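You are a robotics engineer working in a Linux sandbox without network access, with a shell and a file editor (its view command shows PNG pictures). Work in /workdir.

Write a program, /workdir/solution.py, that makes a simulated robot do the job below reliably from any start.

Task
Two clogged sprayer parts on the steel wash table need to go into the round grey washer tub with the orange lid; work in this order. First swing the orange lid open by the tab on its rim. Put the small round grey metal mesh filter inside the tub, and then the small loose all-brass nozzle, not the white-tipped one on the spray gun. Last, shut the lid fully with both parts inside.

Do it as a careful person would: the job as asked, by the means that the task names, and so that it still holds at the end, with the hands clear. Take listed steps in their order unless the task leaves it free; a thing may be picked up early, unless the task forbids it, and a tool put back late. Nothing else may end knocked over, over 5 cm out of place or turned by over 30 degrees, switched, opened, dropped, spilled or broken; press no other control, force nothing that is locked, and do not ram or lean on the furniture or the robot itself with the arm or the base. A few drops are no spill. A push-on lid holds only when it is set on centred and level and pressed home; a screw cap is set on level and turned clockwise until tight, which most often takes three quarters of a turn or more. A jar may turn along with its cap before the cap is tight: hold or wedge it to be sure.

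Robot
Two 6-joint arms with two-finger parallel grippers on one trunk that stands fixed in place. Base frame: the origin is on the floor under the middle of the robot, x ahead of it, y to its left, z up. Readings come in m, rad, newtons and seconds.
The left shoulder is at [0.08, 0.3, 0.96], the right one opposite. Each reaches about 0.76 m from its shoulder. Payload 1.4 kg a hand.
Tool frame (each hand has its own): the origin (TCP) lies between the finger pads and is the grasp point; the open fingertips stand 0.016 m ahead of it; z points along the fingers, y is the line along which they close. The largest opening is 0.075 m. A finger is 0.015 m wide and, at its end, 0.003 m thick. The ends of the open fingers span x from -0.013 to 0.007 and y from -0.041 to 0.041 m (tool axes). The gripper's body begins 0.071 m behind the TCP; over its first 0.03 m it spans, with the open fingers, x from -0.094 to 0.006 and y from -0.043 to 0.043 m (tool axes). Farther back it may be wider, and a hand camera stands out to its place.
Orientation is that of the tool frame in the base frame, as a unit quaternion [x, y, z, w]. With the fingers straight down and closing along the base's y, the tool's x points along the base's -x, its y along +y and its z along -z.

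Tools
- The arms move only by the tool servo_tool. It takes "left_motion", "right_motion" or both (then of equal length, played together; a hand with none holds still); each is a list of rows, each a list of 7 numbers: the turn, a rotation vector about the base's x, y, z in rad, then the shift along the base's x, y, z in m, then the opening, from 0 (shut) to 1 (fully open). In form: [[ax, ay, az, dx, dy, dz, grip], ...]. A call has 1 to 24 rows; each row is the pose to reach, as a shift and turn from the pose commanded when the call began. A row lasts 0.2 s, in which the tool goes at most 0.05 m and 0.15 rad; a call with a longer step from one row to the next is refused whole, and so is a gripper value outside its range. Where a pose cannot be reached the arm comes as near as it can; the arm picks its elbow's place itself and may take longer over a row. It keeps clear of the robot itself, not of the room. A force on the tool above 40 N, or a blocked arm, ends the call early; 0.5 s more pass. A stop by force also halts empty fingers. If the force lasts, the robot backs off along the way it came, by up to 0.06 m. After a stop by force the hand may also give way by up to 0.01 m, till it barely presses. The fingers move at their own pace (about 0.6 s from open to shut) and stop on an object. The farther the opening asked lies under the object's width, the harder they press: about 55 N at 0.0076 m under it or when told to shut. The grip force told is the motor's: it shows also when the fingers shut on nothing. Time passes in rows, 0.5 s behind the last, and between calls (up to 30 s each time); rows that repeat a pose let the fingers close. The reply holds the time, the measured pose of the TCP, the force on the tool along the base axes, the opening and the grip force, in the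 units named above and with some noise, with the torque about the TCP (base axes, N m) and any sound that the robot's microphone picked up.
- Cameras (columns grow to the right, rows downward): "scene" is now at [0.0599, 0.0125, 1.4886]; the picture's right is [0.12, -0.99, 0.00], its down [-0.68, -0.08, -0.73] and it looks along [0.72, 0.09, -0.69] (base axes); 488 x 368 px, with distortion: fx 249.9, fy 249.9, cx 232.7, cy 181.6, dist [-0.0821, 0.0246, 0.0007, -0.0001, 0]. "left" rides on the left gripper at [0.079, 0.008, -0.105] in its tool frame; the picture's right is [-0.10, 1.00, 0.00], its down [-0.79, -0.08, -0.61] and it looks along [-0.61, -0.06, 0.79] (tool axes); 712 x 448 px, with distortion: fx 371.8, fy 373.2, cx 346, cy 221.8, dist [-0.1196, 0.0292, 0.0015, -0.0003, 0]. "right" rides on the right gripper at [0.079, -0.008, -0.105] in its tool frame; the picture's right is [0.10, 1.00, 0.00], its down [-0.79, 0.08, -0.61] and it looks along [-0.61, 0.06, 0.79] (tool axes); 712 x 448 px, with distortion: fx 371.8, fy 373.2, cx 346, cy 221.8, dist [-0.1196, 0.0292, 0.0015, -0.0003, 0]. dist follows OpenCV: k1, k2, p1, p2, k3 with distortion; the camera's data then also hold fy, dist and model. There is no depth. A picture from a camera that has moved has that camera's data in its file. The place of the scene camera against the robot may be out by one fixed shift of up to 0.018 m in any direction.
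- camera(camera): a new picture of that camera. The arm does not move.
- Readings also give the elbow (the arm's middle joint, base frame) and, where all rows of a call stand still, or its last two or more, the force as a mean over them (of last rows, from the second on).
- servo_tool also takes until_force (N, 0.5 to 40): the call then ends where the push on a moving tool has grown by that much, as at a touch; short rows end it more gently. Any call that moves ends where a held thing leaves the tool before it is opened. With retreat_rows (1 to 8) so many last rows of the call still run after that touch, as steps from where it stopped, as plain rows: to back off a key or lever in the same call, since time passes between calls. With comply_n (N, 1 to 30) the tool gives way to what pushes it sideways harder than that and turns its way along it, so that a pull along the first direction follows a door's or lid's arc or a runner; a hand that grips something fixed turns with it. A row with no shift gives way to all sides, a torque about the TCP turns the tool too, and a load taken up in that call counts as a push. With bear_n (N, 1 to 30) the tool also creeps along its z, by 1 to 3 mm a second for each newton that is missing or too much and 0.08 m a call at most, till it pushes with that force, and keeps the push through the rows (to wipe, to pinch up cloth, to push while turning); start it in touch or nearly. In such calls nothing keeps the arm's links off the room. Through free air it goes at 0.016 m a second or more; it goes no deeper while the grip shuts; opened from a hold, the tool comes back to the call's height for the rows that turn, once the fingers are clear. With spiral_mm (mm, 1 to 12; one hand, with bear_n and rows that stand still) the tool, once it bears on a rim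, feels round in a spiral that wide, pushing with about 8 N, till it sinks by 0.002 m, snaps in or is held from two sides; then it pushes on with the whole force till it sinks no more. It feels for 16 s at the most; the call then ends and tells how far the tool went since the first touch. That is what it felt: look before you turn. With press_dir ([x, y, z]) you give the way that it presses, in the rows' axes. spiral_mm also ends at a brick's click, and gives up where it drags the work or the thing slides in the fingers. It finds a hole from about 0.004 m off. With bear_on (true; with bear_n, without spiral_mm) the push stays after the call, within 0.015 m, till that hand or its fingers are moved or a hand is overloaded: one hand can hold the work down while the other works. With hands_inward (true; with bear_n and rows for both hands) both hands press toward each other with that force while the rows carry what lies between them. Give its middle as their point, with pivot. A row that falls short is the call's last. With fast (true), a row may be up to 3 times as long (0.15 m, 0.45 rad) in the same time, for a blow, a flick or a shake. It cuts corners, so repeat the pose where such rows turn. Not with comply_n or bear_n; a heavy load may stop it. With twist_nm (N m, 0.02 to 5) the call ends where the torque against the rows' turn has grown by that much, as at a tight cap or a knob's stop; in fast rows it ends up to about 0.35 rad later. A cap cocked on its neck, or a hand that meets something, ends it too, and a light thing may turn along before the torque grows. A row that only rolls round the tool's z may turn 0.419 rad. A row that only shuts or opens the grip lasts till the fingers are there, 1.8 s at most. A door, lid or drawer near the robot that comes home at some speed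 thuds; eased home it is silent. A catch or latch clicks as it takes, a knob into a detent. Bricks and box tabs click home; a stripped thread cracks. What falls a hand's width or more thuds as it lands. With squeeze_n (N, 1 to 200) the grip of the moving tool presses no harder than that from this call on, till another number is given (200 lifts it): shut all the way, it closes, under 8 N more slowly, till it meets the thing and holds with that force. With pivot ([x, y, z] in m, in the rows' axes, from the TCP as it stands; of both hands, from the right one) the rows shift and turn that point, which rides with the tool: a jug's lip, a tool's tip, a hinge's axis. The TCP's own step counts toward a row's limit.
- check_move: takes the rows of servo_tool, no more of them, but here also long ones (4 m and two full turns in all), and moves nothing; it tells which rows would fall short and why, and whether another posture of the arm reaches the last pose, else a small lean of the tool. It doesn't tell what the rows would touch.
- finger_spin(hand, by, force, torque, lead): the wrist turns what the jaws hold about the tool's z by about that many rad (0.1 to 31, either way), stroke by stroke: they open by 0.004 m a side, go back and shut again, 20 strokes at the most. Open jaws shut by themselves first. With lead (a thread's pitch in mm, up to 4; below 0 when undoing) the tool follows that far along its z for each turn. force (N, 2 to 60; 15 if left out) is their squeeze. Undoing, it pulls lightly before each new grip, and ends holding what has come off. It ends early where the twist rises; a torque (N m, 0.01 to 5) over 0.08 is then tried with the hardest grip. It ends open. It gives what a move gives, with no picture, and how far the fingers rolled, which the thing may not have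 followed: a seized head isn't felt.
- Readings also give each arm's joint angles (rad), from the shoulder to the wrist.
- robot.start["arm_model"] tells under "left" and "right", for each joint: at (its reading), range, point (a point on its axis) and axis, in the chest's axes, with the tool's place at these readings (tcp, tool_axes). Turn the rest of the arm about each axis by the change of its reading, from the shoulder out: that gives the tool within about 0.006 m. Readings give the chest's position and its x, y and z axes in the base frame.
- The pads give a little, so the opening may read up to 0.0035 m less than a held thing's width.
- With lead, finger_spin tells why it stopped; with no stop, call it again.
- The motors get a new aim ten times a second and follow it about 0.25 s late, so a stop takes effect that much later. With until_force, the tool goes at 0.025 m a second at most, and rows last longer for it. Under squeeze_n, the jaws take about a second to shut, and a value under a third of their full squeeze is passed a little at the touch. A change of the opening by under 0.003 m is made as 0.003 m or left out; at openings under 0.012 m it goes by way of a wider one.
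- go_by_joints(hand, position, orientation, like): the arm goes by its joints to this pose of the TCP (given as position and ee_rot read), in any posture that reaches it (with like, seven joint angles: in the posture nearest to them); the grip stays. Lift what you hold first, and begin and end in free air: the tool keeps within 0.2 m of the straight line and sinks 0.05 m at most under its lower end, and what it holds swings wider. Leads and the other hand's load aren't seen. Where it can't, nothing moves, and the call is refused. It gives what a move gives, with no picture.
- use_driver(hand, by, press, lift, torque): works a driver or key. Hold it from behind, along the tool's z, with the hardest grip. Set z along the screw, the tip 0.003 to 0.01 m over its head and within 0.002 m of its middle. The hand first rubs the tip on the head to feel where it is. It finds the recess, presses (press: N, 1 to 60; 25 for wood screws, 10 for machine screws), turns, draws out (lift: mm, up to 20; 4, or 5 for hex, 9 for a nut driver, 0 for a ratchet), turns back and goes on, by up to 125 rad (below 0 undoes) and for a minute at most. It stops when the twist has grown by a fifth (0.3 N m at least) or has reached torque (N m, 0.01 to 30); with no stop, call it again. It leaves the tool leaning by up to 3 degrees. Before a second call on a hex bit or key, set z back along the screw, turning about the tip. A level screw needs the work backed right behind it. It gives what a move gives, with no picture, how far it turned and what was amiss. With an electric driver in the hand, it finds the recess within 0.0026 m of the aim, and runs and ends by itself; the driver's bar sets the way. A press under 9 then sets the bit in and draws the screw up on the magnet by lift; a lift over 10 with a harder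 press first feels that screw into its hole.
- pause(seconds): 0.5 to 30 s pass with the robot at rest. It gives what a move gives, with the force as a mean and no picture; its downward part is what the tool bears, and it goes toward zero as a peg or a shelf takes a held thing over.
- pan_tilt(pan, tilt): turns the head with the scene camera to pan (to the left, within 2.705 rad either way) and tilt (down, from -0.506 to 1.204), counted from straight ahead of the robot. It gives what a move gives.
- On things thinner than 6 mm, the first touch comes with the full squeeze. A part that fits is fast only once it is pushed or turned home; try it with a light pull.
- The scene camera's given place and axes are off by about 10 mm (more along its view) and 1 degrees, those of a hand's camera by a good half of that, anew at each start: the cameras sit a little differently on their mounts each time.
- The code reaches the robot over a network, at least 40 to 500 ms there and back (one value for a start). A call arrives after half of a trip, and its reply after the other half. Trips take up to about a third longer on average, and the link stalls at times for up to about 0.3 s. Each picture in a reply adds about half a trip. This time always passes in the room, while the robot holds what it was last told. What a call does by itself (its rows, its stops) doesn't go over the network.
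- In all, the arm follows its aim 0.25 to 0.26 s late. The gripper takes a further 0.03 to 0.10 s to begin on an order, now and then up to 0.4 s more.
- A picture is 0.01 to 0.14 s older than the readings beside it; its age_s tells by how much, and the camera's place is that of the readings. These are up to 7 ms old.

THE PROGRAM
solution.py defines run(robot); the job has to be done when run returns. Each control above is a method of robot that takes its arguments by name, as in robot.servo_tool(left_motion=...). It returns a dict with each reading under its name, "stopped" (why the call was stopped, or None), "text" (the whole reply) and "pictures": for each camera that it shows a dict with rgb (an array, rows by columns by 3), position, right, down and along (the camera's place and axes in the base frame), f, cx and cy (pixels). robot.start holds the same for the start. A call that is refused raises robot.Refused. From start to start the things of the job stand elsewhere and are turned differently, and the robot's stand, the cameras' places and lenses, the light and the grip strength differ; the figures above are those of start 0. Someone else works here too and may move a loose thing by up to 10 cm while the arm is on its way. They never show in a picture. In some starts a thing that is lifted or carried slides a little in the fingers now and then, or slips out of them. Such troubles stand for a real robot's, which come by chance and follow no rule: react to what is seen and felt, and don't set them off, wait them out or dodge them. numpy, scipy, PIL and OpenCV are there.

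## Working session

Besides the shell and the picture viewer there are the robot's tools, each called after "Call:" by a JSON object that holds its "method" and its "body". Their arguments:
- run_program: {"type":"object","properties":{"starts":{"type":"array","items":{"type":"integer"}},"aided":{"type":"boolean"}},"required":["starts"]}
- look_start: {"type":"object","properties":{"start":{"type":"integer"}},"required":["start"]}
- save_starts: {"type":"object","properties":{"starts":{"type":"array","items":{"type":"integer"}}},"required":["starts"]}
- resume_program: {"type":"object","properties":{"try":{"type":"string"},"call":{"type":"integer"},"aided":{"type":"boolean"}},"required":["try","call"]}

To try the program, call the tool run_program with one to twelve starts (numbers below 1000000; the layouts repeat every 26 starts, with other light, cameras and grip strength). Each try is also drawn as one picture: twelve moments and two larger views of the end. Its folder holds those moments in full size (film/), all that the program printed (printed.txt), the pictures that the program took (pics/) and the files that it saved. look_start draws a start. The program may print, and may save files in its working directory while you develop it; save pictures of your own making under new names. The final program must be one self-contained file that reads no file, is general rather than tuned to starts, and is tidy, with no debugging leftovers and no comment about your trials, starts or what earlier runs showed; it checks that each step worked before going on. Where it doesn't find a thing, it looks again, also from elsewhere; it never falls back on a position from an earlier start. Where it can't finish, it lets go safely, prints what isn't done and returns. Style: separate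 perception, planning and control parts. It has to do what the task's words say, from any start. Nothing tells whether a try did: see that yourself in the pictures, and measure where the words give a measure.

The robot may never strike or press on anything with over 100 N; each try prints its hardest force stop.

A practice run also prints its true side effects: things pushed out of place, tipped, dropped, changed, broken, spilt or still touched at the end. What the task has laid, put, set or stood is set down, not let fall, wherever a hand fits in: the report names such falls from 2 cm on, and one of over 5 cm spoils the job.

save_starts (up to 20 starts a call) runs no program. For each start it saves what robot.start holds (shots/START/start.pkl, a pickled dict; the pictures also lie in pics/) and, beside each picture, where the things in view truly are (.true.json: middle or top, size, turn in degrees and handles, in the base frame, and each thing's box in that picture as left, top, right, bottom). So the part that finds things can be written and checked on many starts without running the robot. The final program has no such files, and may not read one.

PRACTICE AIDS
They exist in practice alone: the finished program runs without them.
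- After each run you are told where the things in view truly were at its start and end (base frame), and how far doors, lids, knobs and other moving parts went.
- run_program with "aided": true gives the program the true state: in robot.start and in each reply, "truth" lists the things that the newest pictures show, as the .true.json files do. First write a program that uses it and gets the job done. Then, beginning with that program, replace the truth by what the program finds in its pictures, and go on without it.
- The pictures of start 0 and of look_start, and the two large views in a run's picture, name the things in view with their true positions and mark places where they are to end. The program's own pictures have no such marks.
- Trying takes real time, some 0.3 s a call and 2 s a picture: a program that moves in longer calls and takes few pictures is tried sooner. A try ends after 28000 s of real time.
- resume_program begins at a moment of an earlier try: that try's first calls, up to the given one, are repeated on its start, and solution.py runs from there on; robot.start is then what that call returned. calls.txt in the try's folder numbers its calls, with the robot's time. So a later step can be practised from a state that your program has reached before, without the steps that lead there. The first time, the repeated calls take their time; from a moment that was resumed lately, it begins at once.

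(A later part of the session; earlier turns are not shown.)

Call:
{"method": "run_program", "body": {"starts": [4,17,8], "aided": true}}

```text
start 4: the program ran to its end; ended at 324 s after 238 calls; force stops 0; side effects: none; picture: runs/015_start4/film.png
truly, at the start (base frame, m): pad washer lid middle [0.539, -0.078, 0.917], turned to -0.0 degrees (shut 0.0, open 95.0); foam cannon mesh filter middle [0.341, -0.372, 0.808], turned -169.0 degrees; pad washer middle [0.532, -0.078, 0.855], turned 91.0 degrees; clogged brass nozzle middle [0.492, 0.18, 0.817], turned -81.0 degrees; air blow gun middle [0.5, 0.302, 0.812], turned 61.0 degrees; air blow gun trigger middle [0.462, 0.295, 0.812], turned to -0.0 degrees (shut 0.0, open 18.0); forty degree nozzle middle [0.54, -0.285, 0.816], turned 90.0 degrees; wash sponge middle [0.4, -0.48, 0.817]; pad washer crank middle [0.533, -0.041, 0.945], turned to -0.0 degrees (shut 0.0, open 360.0); spray gun middle [0.477, -0.495, 0.816], turned 86.0 degrees; microfiber towel middle [0.775, 0.24, 0.803], its own corners [[0.861, 0.153, 0.801], [0.862, 0.16, 0.803], [0.857, 0.159, 0.804], [0.853, 0.157, 0.806]], 27% lying open; pump foamer middle [0.762, -0.1, 0.907], turned -90.0 degrees; foamer head middle [0.77, -0.104, 0.992], turned -90.0 degrees; foamer thumb trigger middle [0.77, -0.14, 1.053], slid to -0.0 (shut 0.0, open 0.003)
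truly, at the end (base frame, m): pad washer lid middle [0.539, -0.059, 0.917], turned to 0.0 degrees (shut 0.0, open 95.0); foam cannon mesh filter middle [0.562, -0.047, 0.82], turned 121.0 degrees; pad washer middle [0.532, -0.06, 0.855], turned 94.0 degrees; clogged brass nozzle middle [0.496, -0.049, 0.829], turned -55.0 degrees; wash sponge middle [0.4, -0.48, 0.817]; air blow gun trigger middle [0.462, 0.295, 0.812], turned to -0.0 degrees (shut 0.0, open 18.0); air blow gun middle [0.5, 0.302, 0.812], turned 61.0 degrees; forty degree nozzle middle [0.54, -0.285, 0.816], turned 90.0 degrees; spray gun trigger middle [0.484, -0.618, 0.816], turned to -0.0 degrees (shut 0.0, open 18.0); spray gun middle [0.477, -0.495, 0.816], turned 86.0 degrees; pad washer crank middle [0.532, -0.023, 0.945], turned to -0.5 degrees (shut 0.0, open 360.0); sprung scrubbing wheel middle [0.534, -0.06, 0.856], slid to 0.0169 (shut 0.0, open 0.024); blower trigger middle [0.8, -0.545, 0.971], slid to -0.0 (shut 0.0, open 0.003); foamer thumb trigger middle [0.77, -0.14, 1.053], slid to -0.0 (shut 0.0, open 0.003); fifteen degree nozzle middle [0.855, -0.48, 1.075], turned 90.0 degrees
truly, parts that move: pad washer lid turns from 0 (shut) to 95 (open) degrees: -0 at the start, -0 to 91.5 on the way, 0 at the end; air blow gun trigger turns from 0 (shut) to 18 (open) degrees: -0 at the start, -0 to -0 on the way, -0 at the end; pad washer crank turns from 0 (shut) to 360 (open) degrees: -0 at the start, -1 to 0.7 on the way, -0.5 at the end; foamer thumb trigger slides from 0 (shut) to 3 (open) mm: -0 at the start, -0 to -0 on the way, -0 at the end; blower trigger slides from 0 (shut) to 3 (open) mm: -0 at the start, -0 to -0 on the way, -0 at the end; spray gun trigger turns from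 0 (shut) to 18 (open) degrees: -0 at the start, -0 to -0 on the way, -0 at the end; foamer vent button slides from 0 (shut) to 3 (open) mm: -0 at the start, -0 to -0 on the way, -0 at the end; foamer pump slides from 0 (shut) to 55 (open) mm: -0 at the start, -0 to -0 on the way, -0 at the end
setback: the mesh filter is not where it was
Done: both parts are in the tub and the lid is shut.

start 17: the program ran to its end; ended at 258 s after 160 calls; force stops 1, the hardest at 40 N; side effects: none; picture: runs/015_start17/film.png
truly, at the start (base frame, m): pad washer lid middle [0.596, -0.068, 0.917], turned to -0.0 degrees (shut 0.0, open 95.0); foam cannon mesh filter middle [0.457, -0.309, 0.808], turned -71.0 degrees; pad washer middle [0.603, -0.066, 0.855], turned -78.0 degrees; air blow gun middle [0.6, 0.352, 0.812], turned 61.0 degrees; wash sponge middle [0.5, -0.43, 0.817]; air blow gun trigger middle [0.562, 0.345, 0.812], turned to -0.0 degrees (shut 0.0, open 18.0); forty degree nozzle middle [0.64, -0.235, 0.816], turned 90.0 degrees; pad washer crank middle [0.609, -0.103, 0.945], turned to -0.0 degrees (shut 0.0, open 360.0); spray gun trigger middle [0.584, -0.568, 0.816], turned to -0.0 degrees (shut 0.0, open 18.0); spray gun middle [0.577, -0.445, 0.816], turned 86.0 degrees
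truly, at the end (base frame, m): pad washer lid middle [0.596, -0.068, 0.917], turned to 0.0 degrees (shut 0.0, open 95.0); pad washer middle [0.604, -0.066, 0.855], turned -78.0 degrees; wash sponge middle [0.5, -0.43, 0.817]; air blow gun middle [0.6, 0.352, 0.812], turned 61.0 degrees; air blow gun trigger middle [0.562, 0.345, 0.812], turned to -0.0 degrees (shut 0.0, open 18.0); spray gun trigger middle [0.584, -0.568, 0.816], turned to -0.0 degrees (shut 0.0, open 18.0); pad washer crank middle [0.609, -0.102, 0.945], turned to -0.2 degrees (shut 0.0, open 360.0); spray gun middle [0.577, -0.445, 0.816], turned 86.0 degrees; forty degree nozzle middle [0.64, -0.235, 0.816], turned 90.0 degrees
truly, parts that move: pad washer lid turns from 0 (shut) to 95 (open) degrees: -0 at the start, -0 to 87.1 on the way, 0 at the end; air blow gun trigger turns from 0 (shut) to 18 (open) degrees: -0 at the start, -0 to -0 on the way, -0 at the end; pad washer crank turns from 0 (shut) to 360 (open) degrees: -0 at the start, -0.2 to 0.5 on the way, -0.2 at the end; spray gun trigger turns from 0 (shut) to 18 (open) degrees: -0 at the start, -0 to -0 on the way, -0 at the end; foamer vent button slides from 0 (shut) to 3 (open) mm: -0 at the start, -0 to -0 on the way, -0 at the end; foamer pump slides from 0 (shut) to 55 (open) mm: -0 at the start, -0 to -0 on the way, -0 at the end; foamer thumb trigger slides from 0 (shut) to 3 (open) mm: -0 at the start, -0 to -0 on the way, -0 at the end; sprung scrubbing wheel slides from 0 (shut) to 24 (open) mm: -0 at the start, -0 to 16.9 on the way, 16.9 at the end
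Done: both parts are in the tub and the lid is shut.

start 8: the program ran to its end; ended at 346 s after 195 calls; force stops 0; side effects: none; picture: runs/015_start8/film.png
truly, at the start (base frame, m): pad washer lid middle [0.498, 0.161, 0.917], turned to -0.0 degrees (shut 0.0, open 95.0); foam cannon mesh filter middle [0.48, -0.088, 0.808], turned 75.0 degrees; pad washer middle [0.491, 0.161, 0.855], turned 89.0 degrees; clogged brass nozzle middle [0.523, 0.336, 0.817], turned 96.0 degrees; wash sponge middle [0.45, -0.33, 0.817]; pad washer crank middle [0.494, 0.198, 0.945], turned to -0.0 degrees (shut 0.0, open 360.0); spray gun trigger middle [0.534, -0.468, 0.816], turned to -0.0 degrees (shut 0.0, open 18.0); air blow gun middle [0.55, 0.452, 0.812], turned 61.0 degrees; spray gun middle [0.527, -0.345, 0.816], turned 86.0 degrees; forty degree nozzle middle [0.59, -0.135, 0.816], turned 90.0 degrees
truly, at the end (base frame, m): pad washer lid middle [0.463, 0.283, 1.035], turned to 92.5 degrees (shut 0.0, open 95.0); foam cannon mesh filter middle [0.508, 0.14, 0.82], turned 121.0 degrees; pad washer middle [0.496, 0.165, 0.855], turned 16.0 degrees; clogged brass nozzle middle [0.523, 0.336, 0.817], turned 96.0 degrees; pad washer crank middle [0.49, 0.32, 1.028], turned to 0.4 degrees (shut 0.0, open 360.0); sprung scrubbing wheel middle [0.484, 0.207, 1.033], slid to -0.0 (shut 0.0, open 0.024); wash sponge middle [0.45, -0.33, 0.817]; air blow gun middle [0.55, 0.452, 0.812], turned 61.0 degrees; air blow gun trigger middle [0.512, 0.445, 0.812], turned to -0.0 degrees (shut 0.0, open 18.0); spray gun trigger middle [0.534, -0.468, 0.816], turned to -0.0 degrees (shut 0.0, open 18.0); spray gun middle [0.527, -0.345, 0.816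], turned 86.0 degrees; forty degree nozzle middle [0.59, -0.135, 0.816], turned 90.0 degrees
truly, parts that move: pad washer lid turns from 0 (shut) to 95 (open) degrees: -0 at the start, -0 to 92.6 on the way, 92.5 at the end; pad washer crank turns from 0 (shut) to 360 (open) degrees: -0 at the start, -0.2 to 0.4 on the way, 0.4 at the end; spray gun trigger turns from 0 (shut) to 18 (open) degrees: -0 at the start, -0 to -0 on the way, -0 at the end; air blow gun trigger turns from 0 (shut) to 18 (open) degrees: -0 at the start, -0 to -0 on the way, -0 at the end; foamer vent button slides from 0 (shut) to 3 (open) mm: -0 at the start, -0 to -0 on the way, -0 at the end; foamer pump slides from 0 (shut) to 55 (open) mm: -0 at the start, -0 to -0 on the way, -0 at the end; foamer thumb trigger slides from 0 (shut) to 3 (open) mm: -0 at the start, -0 to -0 on the way, -0 at the end; sprung scrubbing wheel slides from 0 (shut) to 24 (open) mm: -0 at the start, -0 to -0 on the way, -0 at the end
setback: the mesh filter is not where it was
setback: the mesh filter is not where it was
setback: the brass nozzle is out of reach
setback: the brass nozzle is out of reach
setback: the brass nozzle is out of reach
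setback: the brass nozzle is out of reach
setback: the brass nozzle is out of reach
setback: the brass nozzle is out of reach
setback: the brass nozzle is out of reach
Not done: put the brass nozzle into the tub; shut the lid; leave the tub as it stood (the brass nozzle is out of reach).
```

```bash
cd /workdir && ls && wc -l src/*.py dev/*.py && cat dev/build.sh && cat src/geometry.py
```

```text
dev
pics
runs
sheet.py
shots
solution.py
src
start0
summ.py
zoom.py
    99 src/control.py
   304 src/geometry.py
   538 src/job.py
   141 src/parts.py
   324 src/perception.py
   479 src/planning.py
    10 dev/base.py
    41 dev/body.py
    58 dev/cal.py
    36 dev/cal2.py
    16 dev/chk.py
     8 dev/edit.py
    44 dev/exp1.py
    68 dev/exp2.py
    65 dev/exp3.py
    38 dev/exp4.py
    55 dev/exp5.py
    50 dev/exp6.py
    27 dev/exp7.py
   123 dev/explib.py
    47 dev/fing.py
    55 dev/fit0.py
     4 dev/fit0p.py
    20 dev/grid.py
   113 dev/kin.py
    14 dev/lay.py
    33 dev/lidview.py
    13 dev/mont.py
    28 dev/ov.py
    21 dev/ov2.py
    19 dev/rep3.py
     5 dev/rep4.py
    35 dev/replay.py
    12 dev/shots.py
    19 dev/t_bel.py
    23 dev/t_col.py
    23 dev/t_dep.py
     5 dev/t_edge.py
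    39 dev/t_flick.py
    26 dev/t_flick2.py
    42 dev/t_flick3.py
    16 dev/t_foam.py
    13 dev/t_kin.py
    26 dev/t_looks.py
    25 dev/t_part.py
    24 dev/t_place.py
    10 dev/t_shove.py
    14 dev/t_stroke.py
    12 dev/t_tr.py
    17 dev/t_trade.py
    12 dev/t_trade2.py
    12 dev/t_turn.py
    19 dev/t_turn2.py
    13 dev/trace.py
     8 dev/v1.py
    17 dev/v2.py
    16 dev/v3.py
    10 dev/v4.py
    13 dev/v5.py
    87 dev/wrap.py
  3484 total
#!/bin/bash
cd /workdir; cat src/geometry.py src/perception.py src/parts.py src/planning.py src/control.py src/job.py "$@" > solution.py; python3 -c "import solution"
"""Open the washer tub, put the mesh filter and the brass nozzle inside, and shut the lid."""
import itertools
import math

import cv2
import numpy as np
from scipy.ndimage import map_coordinates
from scipy.optimize import least_squares
from scipy.spatial import cKDTree
from scipy.spatial.distance import cdist
from scipy.spatial.transform import Rotation


# ---------------------------------------------------------------------------
# Geometry: the shapes of the robot and of the things
# ---------------------------------------------------------------------------

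SIDES = ("left", "right")
UP = np.array([0.0, 0.0, 1.0])
TABLE = 0.80                # height of the table top
JAW = 0.075                 # widest opening of a gripper
TIP = 0.016                 # fingertips ahead of the TCP

TUB_FLOOR = 0.812
HINGE = 0.116               # hinge behind the tub's middle
HINGE_Z = 0.914
LID_RADIUS = 0.112
LID_UNDER, LID_TOP = -0.002, 0.008      # faces of the lid, from the hinge's plane
TAB_END = 0.254             # from the hinge
TAB_HALF = 0.022

FINGER = np.array([         # stations along a finger: z, least x, most x, thickness
    [0.016, -0.008, 0.003, 0.003], [0.008, -0.013, 0.007, 0.004], [0.0, -0.017, 0.007, 0.006],
    [-0.010, -0.024, 0.007, 0.008], [-0.020, -0.034, 0.008, 0.012], [-0.030, -0.048, 0.008, 0.016],
    [-0.040, -0.068, 0.009, 0.021], [-0.050, -0.094, 0.009, 0.025], [-0.060, -0.096, 0.009, 0.025]])


def unit(v):
    v = np.asarray(v, float)
    return v / np.linalg.norm(v, axis=-1, keepdims=True)


def turn(rotvec):
    return Rotation.from_rotvec(rotvec).as_matrix()


def rotvec_of(matrix):
    return Rotation.from_matrix(matrix).as_rotvec()


def wrap(angle):
    return (angle + np.pi) % (2 * np.pi) - np.pi


def gap(*excess):
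    """Distance to a body, from how far a point lies beyond each of its perpendicular bounds."""
    return np.sqrt(sum(np.maximum(e, 0) ** 2 for e in excess))


def finger_balls(stations=FINGER):
    """Balls (x, y, z, radius) that fill one finger whose pad lies in the plane y = 0."""
    balls = []
    for z, low, high, thick in stations:
        r = thick / 2
        count = max(int((high - low) / max(thick, 0.008)) + 1, 2)
        balls += [(x, r, min(z, TIP - r), r) for x in np.linspace(low + r, high - r, count)]
    return np.array(balls)


def hand_balls(side, width):
    """Balls in the tool frame for the +y finger, the -y finger and the rest of a hand."""
    finger = finger_balls() + [0, width / 2, 0, 0]
    rails = [(x, y, -0.073, 0.014) for x in np.linspace(-0.082, -0.006, 4) for y in np.linspace(-0.036, 0.036, 4)]
    motor = [(-0.044, 0, z, 0.032) for z in (-0.105, -0.13, -0.155, -0.18)] + [(-0.082, 0, -0.097, 0.019)]
    stalk = [(x, 0, -0.12, 0.009) for x in (0.0, 0.02, 0.04, 0.06)]
    lens = [(0.086, 0.008 if side == "left" else -0.008, -0.115, 0.021)]
    return finger, finger * [1, -1, 1, 1], np.vstack([rails, motor, stalk, lens])


class Arm:
    """Kinematics of one arm, from the robot's own arm model."""

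    JOINTS = [0, 1, 3, 4, 5, 6]
    STIFFNESS = np.array([80.0, 80.0, 80.0, 10.0, 10.0, 10.0])

    def __init__(self, start, side):
        model = start["arm_model"][side]
        chest = np.array(start["chest position"], float)
        axes = np.array(start["chest axes"], float).T
        self.side = side
        self.at = np.array(model["at"], float)[self.JOINTS]
        self.limits = np.array(model["range"], float)[self.JOINTS]
        self.points = np.array(model["point"], float)[self.JOINTS] @ axes.T + chest
        self.axes = unit(np.array(model["axis"], float)[self.JOINTS] @ axes.T)
        self.tcp = axes @ np.array(model["tcp"], float) + chest
        self.tool = Rotation.from_matrix(axes @ np.array(model["tool_axes"], float).T).as_matrix()
        roll_axis = self.axes[5]
        self.wrist = self.points[5] + roll_axis * ((self.points[4] - self.points[5]) @ roll_axis)
        self.wrist_in_tool = self.tool.T @ (self.wrist - self.tcp)
        radial = np.cross(self.axes[1], UP)
        self.heading = math.atan2(radial[1], radial[0])
        flat = [complex((p - self.points[0]) @ radial, p[2]) for p in (*self.points[1:4], self.wrist)]
        self.shoulder_flat = flat[0]
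        self.links = np.diff(flat)
        self.signs = np.sign([self.axes[0][2], 1, 1, 1,
                              np.cross(self.axes[4], self.tool[:, 2]) @ self.axes[1],
                              roll_axis @ self.tool[:, 2]])
        self.swing_at = math.asin(self.tool[:, 2] @ self.axes[1])
        self.pitch_at = np.angle(complex(self.tool[:, 2] @ radial, self.tool[2, 2]))
        self.roll_at = math.atan2(self.tool[:, 0] @ self.axes[1], self.tool[:, 1] @ self.axes[1])
        self.link_balls = self._link_balls()

    def _link_balls(self):
        def row(a, b, count, radius):
            return np.c_[np.linspace(a, b, count), np.full(count, radius)]
        elbow, pitch = self.points[2:4]
        crook = elbow + 0.06 * np.cross(unit(pitch - elbow), self.axes[1])
        out = self.axes[4] * np.sign(self.axes[4] @ np.cross(self.wrist - pitch, self.axes[1]))
        return {2: row(crook, pitch, 7, 0.037),
                3: np.vstack([row(self.wrist + 0.055 * out, self.wrist + 0.078 * out, 2, 0.036),
                              row(pitch, self.wrist + 0.05 * out, 3, 0.034)])}

    def frames(self, q):
        """Turn and shift of every link against its place in the model, for joint rows q."""
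        q = np.atleast_2d(q)
        rot = np.broadcast_to(np.eye(3), (len(q), 3, 3))
        shift = np.zeros((len(q), 3))
        out = []
        for j in range(6):
            skew = np.cross(np.eye(3), self.axes[j])
            angle = (q[:, j] - self.at[j])[:, None, None]
            step = np.eye(3) + np.sin(angle) * skew + (1 - np.cos(angle)) * (skew @ skew)
            shift = shift + np.einsum("nij,nj->ni", rot, self.points[j] - step @ self.points[j])
            rot = rot @ step
            out.append((rot, shift))
        return out

    def forward(self, q):
        rot, shift = self.frames(q)[5]
        pos, rot = rot @ self.tcp + shift, rot @ self.tool
        return (pos[0], rot[0]) if np.ndim(q) == 1 else (pos, rot)

    def inverse(self, pos, rot):
        """Joint rows for tool poses, and how far (rad) each stays from a limit; below 0 is out of reach."""
        single = np.ndim(pos) == 1 and np.ndim(rot) == 2
        rot = np.reshape(rot, (-1, 3, 3))
        wrist = np.reshape(pos, (-1, 3)) + rot @ self.wrist_in_tool
        rot = np.broadcast_to(rot, (len(wrist), 3, 3))
        rel = wrist - self.points[0]
        heading = np.arctan2(rel[:, 1], rel[:, 0])
        radial = np.stack([np.cos(heading), np.sin(heading), 0 * heading], 1)
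        side = np.einsum("ni,nij->nj", np.cross(UP, radial), rot)
        swing = np.arcsin(np.clip(side[:, 2], -1, 1))
        pitch = np.arctan2(rot[:, 2, 2], np.einsum("ni,ni->n", rot[:, :, 2], radial))
        tip = wrap(pitch - self.pitch_at)
        span = (np.hypot(rel[:, 0], rel[:, 1]) + 1j * wrist[:, 2]
                - self.links[2] * np.exp(1j * tip) - self.shoulder_flat)
        a, b = np.abs(self.links[:2])
        cosine = (np.abs(span) ** 2 - a * a - b * b) / (2 * a * b)
        bend = np.arccos(np.clip(cosine, -1, 1))
        upper = np.angle(span) + np.arctan2(b * np.sin(bend), a + b * np.cos(bend))
        d_upper = wrap(upper - np.angle(self.links[0]))
        d_fore = wrap(upper - bend - np.angle(self.links[1]))
        roll = np.arctan2(side[:, 0], side[:, 1])
        q = self.at + self.signs * np.stack([
            wrap(heading - self.heading), -d_upper, d_upper - d_fore, d_fore - tip,
            swing - self.swing_at, wrap(roll - self.roll_at)], 1)
        slack = np.minimum(q - self.limits[:, 0], self.limits[:, 1] - q).min(1)
        slack = np.minimum(slack, np.minimum(bend / 2 - 0.05, 3 * (1 - cosine)))
        return (q[0], slack[0]) if single else (q, slack)

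    def jacobian(self, q):
        """Tool speed (shift, then turn) for each joint's speed."""
        tcp = self.forward(q)[0]
        columns = []
        for (rot, shift), point, axis in zip(self.frames(q), self.points, self.axes):
            axis = rot[0] @ axis
            columns.append(np.r_[np.cross(axis, tcp - rot[0] @ point - shift[0]), axis])
        return np.array(columns).T

    def balls(self, q, hand):
        """Middles (rows, balls, 3) and radii of the given hand balls, then of the wrist and forearm."""
        frames = self.frames(q)
        on_hand = np.c_[hand[:, :3] @ self.tool.T + self.tcp, hand[:, 3]]
        groups = [(5, on_hand), *self.link_balls.items()]
        middles = [b[:, :3] @ frames[link][0].transpose(0, 2, 1) + frames[link][1][:, None] for link, b in groups]
        return np.concatenate(middles, 1).astype(np.float32), np.concatenate([b[:, 3] for _, b in groups])


class Tub:
    """Where the tub stands. The lid's axes run from the hinge to the tab, along the hinge, and out of its top."""

    def __init__(self, x, y, heading):
        self.middle, self.heading = np.array([x, y, 0.0]), heading
        self.axes = turn(UP * heading)
        self.pivot = self.middle - HINGE * self.axes[:, 0] + HINGE_Z * UP

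    def lid_axes(self, angle):
        return self.axes @ turn([0, -angle, 0])

    def to_lid(self, points, angle):
        return (points - self.pivot.astype(points.dtype)) @ self.lid_axes(angle).astype(points.dtype)

    def from_lid(self, points, angle):
        return np.asarray(points) @ self.lid_axes(angle).T + self.pivot

    @staticmethod
    def outline_gap(s, b):
        """Distance from the lid's outline, in its plane."""
        disc = np.hypot(s - HINGE, b) - LID_RADIUS
        return np.minimum(gap(disc), gap(s - TAB_END, HINGE - s, np.abs(b) - TAB_HALF))

    def body_gap(self, points):
        a, b, z = np.moveaxis((points - self.middle.astype(points.dtype)) @ self.axes.astype(points.dtype), -1, 0)
        r = np.hypot(a, b)
        wall = gap(np.abs(r - 0.1015 - 0.06 * (z - 0.81)) - 0.003, z - 0.912)
        foot = np.minimum(gap(r - 0.117, z - TUB_FLOOR), gap(np.abs(r - 0.108) - 0.009, z - 0.818))
        block = gap(np.abs(a + 0.114) - 0.009, np.abs(b) - 0.03, np.abs(z - 0.897) - 0.016)
        return np.minimum(np.minimum(wall, foot), block)

    def lid_gaps(self, points, angle):
        """Distances to the lid's plate, and to the wheel under it and the crank on it."""
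        s, b, h = np.moveaxis(self.to_lid(points, angle), -1, 0)
        r = np.hypot(s - HINGE, b)
        plate = gap(self.outline_gap(s, b), LID_UNDER - h, h - LID_TOP)
        wheel = np.minimum(gap(r - 0.06, np.abs(h + 0.075) - 0.01), gap(r - 0.009, -0.085 - h, h))
        crank = np.minimum(gap(np.abs(s - HINGE) - 0.014, -0.014 - b, b - 0.08, -h, h - 0.026),
                           gap(np.hypot(s - HINGE, b - 0.068) - 0.010, -h, h - 0.072))
        return plate, np.minimum(wheel, crank)

    def hides(self, points, eye, angle, plate=True):
        """Which points lie behind the tub or its lid."""
        sight = points[:, None] + unit(eye - points)[:, None] * np.arange(0.012, 0.45 if plate else 0.2, 0.005)[:, None]
        gaps = [self.body_gap(sight), *self.lid_gaps(sight, angle)[0 if plate else 1:]]
        before_eye = np.linalg.norm(sight - points[:, None], axis=2) < np.linalg.norm(eye - points, axis=1)[:, None]
        return np.any((np.minimum.reduce(gaps) < 0.001) & before_eye, 1)


class Room:
    """Everything that the arms have to keep clear of."""

    CLUTTER = 0.04          # the tools that lie on the table are lower than this

    def __init__(self, tub, foamer):
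        self.tub = tub
        self.foamer = foamer

    def fixed_gap(self, points, bare=None):
        """Distance to all but the lid. Round the point bare, only the table itself counts below."""
        x, y, z = np.moveaxis(points, -1, 0)
        open_table = np.hypot(x - float(self.tub.middle[0]), y - float(self.tub.middle[1])) < 0.16
        if bare is not None:
            open_table |= np.hypot(x - float(bare[0]), y - float(bare[1])) < 0.09
        below = z - TABLE - np.where(open_table, np.float32(0), np.float32(self.CLUTTER))
        dx, dy = x - float(self.foamer[0]), y - float(self.foamer[1])
        r = np.hypot(dx, dy)
        bottle = np.minimum(gap(r - 0.074, z - 1.0), gap(r - 0.03, z - 1.15))
        head = gap(np.abs(dx) - 0.025, np.abs(dy) - 0.125, z - 1.07, 0.92 - z)
        back = np.minimum(0.07 - dx, gap(-0.09 - dx, dy + 0.15, z - 0.98))
        shelf = gap(-0.10 - dx, 1.3 - z)
        trunk = np.minimum(gap(x - 0.16, np.abs(y) - 0.16, z - 0.97), gap(x - 0.1, np.abs(y) - 0.1))
        return np.minimum.reduce([below, bottle, head, back, shelf, trunk, self.tub.body_gap(points)])

    def gaps(self, points, angle, bare=None):
        """Distances to the lid's plate, and to everything else."""
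        plate, fittings = self.tub.lid_gaps(points, angle)
        return plate, np.minimum(fittings, self.fixed_gap(points, bare))


def prism(*rings):
    """Points on the rings (radius, z) of a round, convex piece."""
    bearing = np.arange(16) * np.pi / 8
    return np.vstack([np.c_[radius * np.cos(bearing), radius * np.sin(bearing), 0 * bearing + z] for radius, z in rings])


class Part:
    """A small round part, made of convex pieces about its middle; z is its axis.

    Its colour is bounded in logarithms: brightness against the table, yellowness and redness."""

    def __init__(self, name, pieces, colour, grip_radius, grip_depth):
        self.name, self.pieces, self.colour = name, pieces, np.array(colour)
        self.grip_radius, self.grip_depth = grip_radius, grip_depth
        self.radius = max(np.hypot(*piece[:, :2].T).max() for piece in pieces)
        self.height = 2 * max(piece[:, 2].max() for piece in pieces)
        yaws = np.arange(0, np.pi * len(pieces), np.pi / 8)
        self.stances = [np.eye(3)] + [turn(UP * yaw) @ turn([0, np.pi / 2, 0]) for yaw in yaws]

    @staticmethod
    def upright(stance):
        return stance[2, 2] > 0.7

    def half_height(self, stance):
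        return self.height / 2 if self.upright(stance) else 0.95 * self.radius

    def overhang(self, stance):
        """How far the part's foot is to lie below the fingertips that hold it."""
        return self.height - self.grip_depth if self.upright(stance) else 0.004


FILTER = Part("mesh filter", [prism((0.0144, -0.008), (0.0156, -0.0068), (0.0156, 0.0068), (0.0144, 0.008))],
              colour=[(-0.35, 0.35), (-0.1, 0.2), (-0.12, 0.14)], grip_radius=0.0156, grip_depth=0.012)
NOZZLE = Part("brass nozzle", [prism((0.0122, -0.017), (0.0122, -0.005)), prism((0.008, -0.005), (0.008, 0.016), (0.007, 0.017))],
              colour=[(-1.0, 0.3), (0.36, 0.62), (0.03, 0.3)], grip_radius=0.008, grip_depth=0.016)
```

```bash
cd /workdir && cat src/job.py
```

```text
# ---------------------------------------------------------------------------
# The job
# ---------------------------------------------------------------------------

class Setback(Exception):
    """A step went wrong; a fresh look and another try may mend it."""


class Worker:
    """Moving about and looking: what all steps of the job share."""

    def __init__(self, robot):
        self.robot = robot
        self.arms = {side: Arm(robot.start, side) for side in SIDES}
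        self.belief = Belief(self.arms)
        self.rig = Rig(robot, self.arms, self.belief)
        self.foamer = self.edge = None
        self.parked = set()
        self.loads = {}

    @property
    def room(self):
        return Room(self.belief.tub, self.foamer)

    def reach(self, side, width=None):
        width = self.rig.width(side) if width is None else width
        return Reach(self.arms[side], self.room, self.belief.angle, width, self.loads.get(side))

    def rest_posture(self, side):
        out = 1 if side == "left" else -1
        rot = turn(UP * out * 0.27) @ turn([0, -0.9, 0]) @ np.diag([-1.0, 1.0, -1.0])
        return self.arms[side].inverse(np.array([0.42, out * 0.40, 1.10]), rot)[0]

    def move(self, side, path, step=0.04):
        if not self.rig.follow(side, path, step):
            raise Setback("the %s arm was stopped: %s" % (side, self.rig.reading["stopped"]))

    def fly(self, side, goal):
        """Takes a hand out of any tight place, and through free air to a posture."""
        self.withdraw(side)
        reach = self.reach(side)
        path = reach.route(self.rig.joints(side), goal)
        if path is None:
            raise Setback("there is no free way for the %s arm" % side)
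        self.parked.discard(side)
        self.rig.trims[side] = np.zeros(6)
        self.move(side, path[1:], np.clip(np.percentile(reach.clearance(densify(path)), 20), 0.015, 0.04))

    def travel(self, side, goal):
        self.park("left" if side == "right" else "right")
        self.fly(side, goal)

    def park(self, side):
        if side not in self.parked:
            self.fly(side, self.rest_posture(side))
            self.parked.add(side)

    def park_both(self):
        for side in SIDES:
            self.park(side)

    def withdraw(self, side):
        reach, q = self.reach(side), self.rig.joints(side)
        if reach.clearance(q)[0] < 0.012:
            self.move(side, reach.escape(q, 0.5 * UP - self.rig.pose(side)[1][:, 2])[1:], 0.015)

    def blockers(self, camera):
        """Balls for those parts of the arms that may hide something from a camera."""
        balls = []
        for side in SIDES:
            hand = np.vstack(hand_balls(side, self.rig.width(side)))
            own = side == camera
            middles, radii = self.arms[side].balls(self.rig.joints(side), hand)
            shown = np.nonzero(hand[:, 2] > -0.09)[0] if own else slice(None)
            balls.append(np.c_[middles[0], radii + (0.003 if own else 0.012)][shown])
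        return np.vstack(balls)

    def snapshot(self, camera):
        return self.belief.camera(camera, self.rig.picture(camera))[0]

    def see_lid(self, camera):
        return self.belief.observe_lid(camera, self.rig.picture(camera), self.blockers(camera))

    def confirm_lid(self, side):
        """Makes sure, by a hand's camera or else by the head's, that the tub hasn't been moved."""
        if not self.see_lid(side) and self.see_lid("scene") is False:
            raise Setback("the lid is not where it was")

    def raise_hands(self):
        """Lifts both hands, and learns from the fingers in their pictures how the cameras are mounted."""
        for side in SIDES:
            pos, rot = self.rig.pose(side)
            self.rig.follow(side, [self.arms[side].inverse(pos + 0.06 * UP, rot)[0], self.rest_posture(side)])
            self.parked.add(side)
            pos, rot = self.rig.read_pose(side)
            given = Camera(self.rig.picture(side))
            lens, axes = rot.T @ (given.place - pos), rot.T @ given.axes
            views = [Camera(picture, lens, axes) for picture in (self.robot.start["pictures"][side], given.picture)]
            self.belief.mounts[side] = (lens, axes, lens_shift(views, self.rig.width(side)))

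    def get_ready(self):
        """Finds the tub and the things round it, and learns the errors of the arms and the cameras."""
        self.raise_hands()
        for pan, tilt in ((0.0, 0.78), (0.3, 0.7), (-0.3, 0.7), (0.0, 0.95)):
            self.robot.pan_tilt(pan=pan, tilt=tilt)
            picture = self.rig.picture("scene")
            if self.belief.find_tub(picture, self.blockers("scene")) and self.see_furniture(picture):
                break
        else:
            raise Setback("the tub and the pump bottle behind it weren't found")
        for side in SIDES:
            self.survey_lid(side, 2)
        self.see_furniture(picture)

    def see_furniture(self, picture):
        camera = self.belief.camera("scene", picture)[0]
        foamer = find_foamer(camera)
        if foamer is not None:
            self.foamer, self.edge = foamer, find_table_edge(camera)
        return foamer is not None

    def regroup(self):
        """Clears the view and finds the tub anew."""
        self.park_both()
        self.belief.doubt(place=0.003, heading=0.02, angle=0.03)
        if self.see_lid("scene"):
            return
        self.belief.expect_angle(self.belief.angle, 0.5)
        if not self.belief.find_tub(self.rig.picture("scene"), self.blockers("scene")):
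            if not any(self.survey_lid(side) for side in SIDES):
                raise Setback("the tub wasn't found")

    def view_of(self, side, target, distance, steep=2.0, unlike=()):
        """A posture that has the target in the open half of the hand camera's picture."""
        lens, axes, _ = self.belief.mounts[side]
        q, sights = viewpoints(self.reach(side, JAW), lens, axes @ [0, -0.31, 1], target, distance)
        if not len(q):
            return None
        cost = steep * sights[:, 2] + 0.3 * np.linalg.norm(q - self.rig.joints(side), axis=1)
        cost += 5 * self.belief.tub.hides(np.tile(target, (len(q), 1)), target - distance * sights, self.belief.angle)
        for other in unlike:
            cost -= np.minimum(np.linalg.norm(q - other, axis=1), 1.8)
        return q[np.argmin(cost)]

    def survey_lid(self, side, views=1):
        """Looks at the whole lid with a hand's camera; tells whether it was found."""
        tried, found = [], 0
        while found < views and len(tried) < views + 2:
            middle = self.belief.tub.from_lid([HINGE + 0.01, 0, 0], self.belief.angle)
            q = self.view_of(side, middle, 0.32, unlike=tried)
            if q is None:
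                break
            self.travel(side, q)
            tried.append(q)
            found += bool(self.see_lid(side))
        return found > 0


class TubWork:
    """Turning the tub where its tab points away from the robot, out of good reach, and turning it back."""

    def __init__(self, worker):
        self.worker, self.rig, self.belief = worker, worker.rig, worker.belief
        self.home = None            # where the tub stood, once it has been touched

    def present(self):
        tub = self.belief.tub
        if self.home is None and abs(wrap(tub.heading)) > math.radians(60):
            return
        self.home = home = self.home or tub
        sideways = math.radians(92 if home.middle[1] < 0.015 else -92)
        self.bring(Tub(*home.middle[:2], home.heading - wrap(home.heading) + sideways), 0.03, 0.35)

    def restore(self):
        if self.home:
            self.bring(self.home, 0.02, 0.15)

    def bring(self, goal, distance, angle):
        """Turns the tub, stroke by stroke, till it is within a distance and an angle of a goal."""
        for _ in range(5):
            tub = self.belief.tub
            if np.linalg.norm(tub.middle - goal.middle) < distance and abs(wrap(tub.heading - goal.heading)) < angle:
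                return
            self.stroke(Tub(*goal.middle[:2], tub.heading + wrap(goal.heading - tub.heading)))
        raise Setback("the tub didn't follow the hand")

    def stroke(self, goal):
        worker, rig = self.worker, self.rig
        plan = plan_turn(worker.arms, worker.room, goal)
        if plan is None:
            raise Setback("the tub's hinge block is out of reach")
        grip, tubs = plan
        side = grip.arm.side
        rig.set_grip(side, JAW)
        worker.travel(side, grip.joints(tubs[0], grip.STAND_OFF))
        worker.confirm_lid(side)
        start = self.belief.tub
        for off in (grip.STAND_OFF, 0.02, 0.0):
            rig.settle(side, grip.joints(start, off))
        unloaded, tub = rig.trims[side].copy(), start
        rig.set_grip(side, 0.0, squeeze=200)
        for place in tubs[1:] + 3 * tubs[-1:]:
            q = grip.joints(place)
            if rig.width(side) < 0.05 or rig.miss(side, q) < 0.004 or not rig.follow(side, [q], 0.012):
                break
            tub = place
            rig.learn(side, q, 0.7, effort=2.5)
        rig.trims[side] = unloaded
        rig.follow(side, [rig.joints(side)], 0.015)
        rig.set_grip(side, JAW)
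        self.belief.mean[:3] = np.r_[tub.middle[:2], tub.heading]
        self.belief.doubt(place=0.015, heading=0.12)
        pos, rot = rig.pose(side)
        worker.move(side, [grip.arm.inverse(pos - grip.STAND_OFF * rot[:, 2], rot)[0]], 0.015)
        worker.see_lid("scene")
        worker.regroup()


class LidWork:
    """Opening and shutting the lid."""

    AJAR = math.radians(2.5)

    def __init__(self, worker):
        self.worker, self.rig, self.belief = worker, worker.rig, worker.belief

    def open(self):
        if self.belief.angle < 0.05:
            self.unlatch()
        for _ in range(4):
            wide = math.radians(90 + 2.5 * math.cos(self.belief.tub.heading))
            if self.belief.angle > wide - 0.06:
                return
            poses = self.plan(wide)
            self.leave(poses[-1], self.stroke(poses))
        raise Setback("the lid opened only %.0f degrees" % math.degrees(self.belief.angle))

    def shut(self):
        self.rig.clicks = 0
        for _ in range(4):
            poses = self.plan(self.AJAR)
            unloaded = self.stroke(poses)
            if poses[-1].angle < self.AJAR + 0.01:
                self.press(poses[-1])
            self.leave(poses[-1], unloaded)
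            if self.rig.clicks and self.belief.angle < 0.06:
                return
        raise Setback("the lid's catch didn't click")

    def plan(self, goal):
        start = self.belief.angle if goal > self.AJAR else max(self.belief.angle, self.AJAR + 0.05)
        poses = plan_stroke(self.worker.arms, self.worker.room, start, goal)
        if not poses:
            raise Setback("no finger can get at the lid")
        return poses

    def unlatch(self):
        pose = plan_flick(self.worker.arms, self.worker.room)
        if pose is None:
            raise Setback("no finger can get under the tab")
        self.approach(pose, RUN_UP)
        for height in (0.075, 0.095, 0.115, 0.135):
            self.flick(pose, height)
            if self.belief.angle > 0.05:
                return
        raise Setback("the lid's catch didn't let go")

    def way_out(self, pose, off):
        """Postures from just off a touch of the lid out into free air."""
        tub, touch = self.belief.tub, pose.touch
        away = 0.3 * touch.face * tub.lid_axes(pose.angle)[:, 2] + 0.4 * UP - pose.pose(tub)[1][:, 2]
        return self.worker.reach(touch.arm.side, touch.width).escape(pose.joints(tub, off), away)

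    def approach(self, pose, off):
        """Brings a finger to just off the lid, guided by the hand's camera."""
        side = pose.touch.arm.side
        self.worker.withdraw(side)
        self.rig.set_grip(side, pose.touch.width)
        self.worker.travel(side, self.way_out(pose, off)[-1])
        self.worker.confirm_lid(side)
        way = self.way_out(pose, off)
        self.rig.settle(side, way[-1], 0.003)
        self.worker.move(side, way[-2::-1], 0.012)
        self.worker.confirm_lid(side)
        self.rig.settle(side, pose.joints(self.belief.tub, off))

    def flick(self, pose, height):
        """Strikes up under the tab: the tub is too light to stay put under a slow pull against the catch."""
        side, tub = pose.touch.arm.side, self.belief.tub
        self.rig.settle(side, pose.joints(tub, RUN_UP))
        pos, rot = self.rig.aims[side]
        self.rig.send(side, [(pos + height * UP - 0.1 * height * tub.axes[:, 0], rot)], fast=True)
        self.rig.follow(side, [pose.joints(tub, RUN_UP)], 0.015)
        self.belief.doubt(place=0.004, heading=0.03)
        self.belief.expect_angle(0.05, 0.15)
        if not any([self.worker.see_lid("scene"), self.worker.see_lid(side)]):
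            raise Setback("the lid was lost from sight")

    def stroke(self, poses):
        """Pushes the lid along its arc, making up for what the soft arm gives way; returns the arm's trim unloaded."""
        side = poses[0].touch.arm.side
        self.approach(poses[0], 0.012)
        unloaded = self.rig.trims[side].copy()
        tub = self.belief.tub
        for a, b in zip(poses, poses[1:]):
            path = [a.toward(b, share).joints(tub) for share in (0.33, 0.67, 1.0)]
            if not self.rig.follow(side, path, 0.012):
                break
            self.rig.learn(side, path[-1], 0.6)
        return unloaded

    def press(self, pose):
        """Presses the lid home in short pushes, each a little harder, till the catch clicks."""
        rig, arm = self.rig, pose.touch.arm
        q = rig.joints(arm.side)
        nib = rig.pose(arm.side)[1] @ pose.touch.nib
        give = arm.jacobian(q).T @ np.r_[-UP, np.cross(nib, -UP)] / arm.STIFFNESS
        for force in (10, 15, 20, 25, 30):
            if rig.clicks:
                break
            down = rig.rows(arm.side, [q + force * give], 0.03)
            rig.send(arm.side, down + [down[-1]] * 2 + rig.rows(arm.side, [q], 0.04, down[-1]))

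    def leave(self, pose, unloaded):
        side = pose.touch.arm.side
        self.belief.expect_angle(pose.angle, 0.12)
        self.belief.doubt(place=0.004, heading=0.03)
        self.rig.trims[side] = unloaded
        self.rig.follow(side, self.way_out(pose, 0.012), 0.012)
        self.worker.see_lid(side)
        self.worker.regroup()


class PartWork:
    """Taking one part from the table to the tub's floor."""

    SURE = 0.5

    def __init__(self, worker, part, taken):
        self.worker, self.rig, self.belief = worker, worker.rig, worker.belief
        self.part, self.taken = part, taken
        self.grasp = None           # while the part is held
        self.grasped = None         # where it was last taken from
        self.last_place = None
        self.finder = None

    def put(self):
        if not self.holding():
            sighting = self.locate()
            if not self.inside(sighting.middle):
                self.pick(sighting)
        if self.holding():
            sighting = self.deposit()
        self.taken.append(self.belief.tub.axes.T @ (sighting.middle - self.belief.tub.middle))

    def holding(self):
        """Whether the part is still between the fingers."""
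        side = self.grasp and self.grasp.arm.side
        if side and self.rig.width(side) < 0.008:
            self.last_place = self.rig.pose(side)[0]
            self.let_go(JAW)
        return self.grasp is not None

    def let_go(self, width):
        side, self.grasp = self.grasp.arm.side, None
        self.worker.loads.pop(side, None)
        self.rig.set_grip(side, width)

    def inside(self, place):
        return np.linalg.norm((place - self.belief.tub.middle)[..., :2], axis=-1) < 0.1

    def taken_places(self):
        return [self.belief.tub.middle + self.belief.tub.axes @ place for place in self.taken]

    def look(self, camera, middle, radius, stances=None, floor=TABLE):
        """Sightings of the part in a new picture, within a radius of a place; the best comes first."""
        tub, angle = self.belief.tub, self.belief.angle
        self.finder = PartFinder(self.worker.snapshot(camera), self.part, self.worker.blockers(camera), floor)
        cells = cells_round(middle, radius)
        if floor == TABLE:
            cells = cells[~self.inside(np.c_[cells, 0 * cells[:, 0]]) & (cells[:, 0] > self.worker.edge - CELL / 2)]

        def search(stances):
            return self.finder.search(cells, stances, lambda points, eye: tub.hides(points, eye, angle))
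        found = search(stances or self.part.stances[:1])
        if not stances and camera != "scene" and not (found and found[0].score > self.SURE + 0.12):
            lying = search(self.part.stances[1:])
            if lying and not (found and found[0].score > lying[0].score - 0.04):
                found = lying
        return found

    def sure(self, found):
        return found[0] if found and found[0].score > self.SURE else None

    def inspect(self, place):
        """Looks for the part round a place on the table, or in the tub, with a hand's camera."""
        worker, tub = self.worker, self.belief.tub
        floor, middle, radius = (TUB_FLOOR, tub.middle, 0.075) if self.inside(place) else (TABLE, place, 0.16)
        sides = sorted(SIDES, key=lambda side: np.linalg.norm(worker.arms[side].points[0] - place))
        for distance, side in itertools.product((0.27, 0.32, 0.37), sides):
            q = worker.view_of(side, np.r_[place[:2], floor + 0.01], distance, steep=3.0)
            if q is not None:
                self.rig.set_grip(side, JAW)
                worker.travel(side, q)
                return self.sure(self.look(side, middle, radius, floor=floor))
        return None

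    def likely_places(self):
        """Where to look, in order: where the part last was, where the head sees its like, then all over."""
        if self.last_place is not None:
            yield self.last_place
        self.worker.park_both()
        tub, edge = self.belief.tub, self.worker.edge
        likes = [s for s in self.look("scene", np.array([edge, 0.0]), 0.5) if s.middle[0] < edge + 0.28]
        in_tub = [tub.middle + tub.axes @ [0.03, b, 0] for b in (-0.04, 0.04)]
        yield from (s.middle for s in likes if s.score > self.SURE)
        yield from in_tub if self.grasped else ()
        yield from (np.array([edge + 0.07, y, 0]) for y in (-0.22, 0.22, -0.38, 0.38))
        yield from (s.middle for s in likes if 0.3 < s.score <= self.SURE)
        yield from (np.array([edge + x, y, 0]) for x, y in ((0.24, -0.2), (0.24, 0.2), (0.1, -0.52), (0.1, 0.52)))
        yield from () if self.grasped else in_tub

    def locate(self):
        for place in self.likely_places():
            sighting = self.inspect(place)
            if sighting:
                self.last_place = sighting.middle
                return sighting
        raise Setback("the %s wasn't found" % self.part.name)

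    def pick(self, sighting):
        worker, rig = self.worker, self.rig
        grasp = plan_transfer(worker.arms, worker.room, self.belief.angle, self.part, sighting,
                              self.finder.clutter(sighting), self.taken_places())
        if grasp is None:
            raise Setback("the %s is out of reach" % self.part.name)
        side = grasp.arm.side
        rig.set_grip(side, JAW)
        worker.travel(side, grasp.joints(sighting, grasp.HOVER))
        sighting = self.follow_up(side, sighting, 0.025)
        rig.set_grip(side, grasp.width)
        rig.settle(side, grasp.joints(sighting, grasp.HOVER), 0.004)
        rig.settle(side, grasp.joints(sighting, 0.022))
        sighting = self.follow_up(side, sighting, 0.012)
        rig.settle(side, grasp.joints(sighting, 0.022), 0.003)
        rig.settle(side, grasp.joints(sighting), 0.0015)
        rig.set_grip(side, 0.0)
        self.grasp, self.grasped = grasp, sighting
        worker.loads[side] = np.r_[grasp.load(sighting), self.part.radius]
        rig.follow(side, [grasp.joints(sighting, grasp.HOVER)], 0.012)
        if not self.holding():
            raise Setback("the %s slid out of the fingers" % self.part.name)

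    def put_back(self):
        """Sets a part that is still held down where it was taken from."""
        if self.holding():
            grasp, side = self.grasp, self.grasp.arm.side
            self.worker.travel(side, grasp.joints(self.grasped, grasp.HOVER))
            self.rig.settle(side, grasp.joints(self.grasped, 0.002))
            self.let_go(grasp.width)
            self.rig.follow(side, [grasp.joints(self.grasped, grasp.HOVER)], 0.012)

    def follow_up(self, side, sighting, tolerance):
        """Sees the part again from nearer; it must still be about where it was."""
        found = self.look(side, sighting.middle, 0.02, [sighting.stance])
        if not found or found[0].score < self.SURE - 0.1 or np.linalg.norm(found[0].middle - sighting.middle) > tolerance:
            raise Setback("the %s is not where it was" % self.part.name)
        return found[0]

    def deposit(self):
        """Sets the held part on the tub's floor, and returns a sighting of it there."""
        worker, rig, side = self.worker, self.rig, self.grasp.arm.side
        load = worker.loads[side][:3]
        deposit = plan_deposit(self.grasp.arm, worker.room, self.belief.angle, self.part, load, self.grasp.rot[2],
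                               self.taken_places())
        if deposit is None:
            raise Setback("the hand doesn't fit into the tub")
        way = deposit.STEPS[::-1]
        try:
            worker.travel(side, deposit.joints(self.belief.tub, way[0]))
            worker.confirm_lid(side)
            tub = self.belief.tub
            rig.settle(side, deposit.joints(tub, way[0]), 0.003)
            for lift in way[1:]:
                worker.move(side, [deposit.joints(tub, lift)], 0.012)
                rig.learn(side, deposit.joints(tub, lift), 0.6)
            rig.settle(side, deposit.joints(tub), 0.004, 1)
        finally:
            held = self.holding()
        pos, rot = rig.pose(side)
        self.last_place = pos + rot @ load
        low = self.last_place[2] - self.part.height / 2 - TUB_FLOOR < 0.042
        if held and low:
            self.let_go(rig.width(side) + 0.013)
        rig.follow(side, [deposit.joints(tub, lift) for lift in deposit.STEPS[1:]], 0.012)
        if self.holding():
            raise Setback("the hand didn't get down into the tub")
        rig.set_grip(side, JAW)
        return self.sure(self.look(side, tub.middle, 0.075, floor=TUB_FLOOR)) or self.found_inside()

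    def found_inside(self):
        sighting = self.locate()
        if not self.inside(sighting.middle):
            raise Setback("the %s lies outside the tub" % self.part.name)
        return sighting


def persist(worker, step, tries):
    """Carries out a step, and after a setback looks again and repeats it. Returns the last trouble, if it failed."""
    trouble = None
    for _ in range(tries):
        try:
            if trouble:
                worker.regroup()
            step()
            return None
        except (Setback, worker.robot.Refused) as setback:
            trouble = str(setback)
    return trouble


def run(robot):
    worker = Worker(robot)
    tub, lid, taken = TubWork(worker), LidWork(worker), []
    parts = [PartWork(worker, part, taken) for part in (FILTER, NOZZLE)]
    steps = [("find the tub", worker.get_ready, 1), ("get at the tab", tub.present, 3), ("open the lid", lid.open, 3),
             *(("put the %s into the tub" % work.part.name, work.put, 7) for work in parts),
             ("shut the lid", lid.shut, 3), ("leave the tub as it stood", tub.restore, 3)]
    for done, (_, step, tries) in enumerate(steps):
        trouble = persist(worker, step, tries)
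        if trouble:
            for last_step in [work.put_back for work in parts] + [worker.park_both]:
                persist(worker, last_step, 2)
            print("Not done: %s (%s)." % ("; ".join(name for name, _, _ in steps[done:]), trouble))
            return
    print("Done: both parts are in the tub and the lid is shut.")
```

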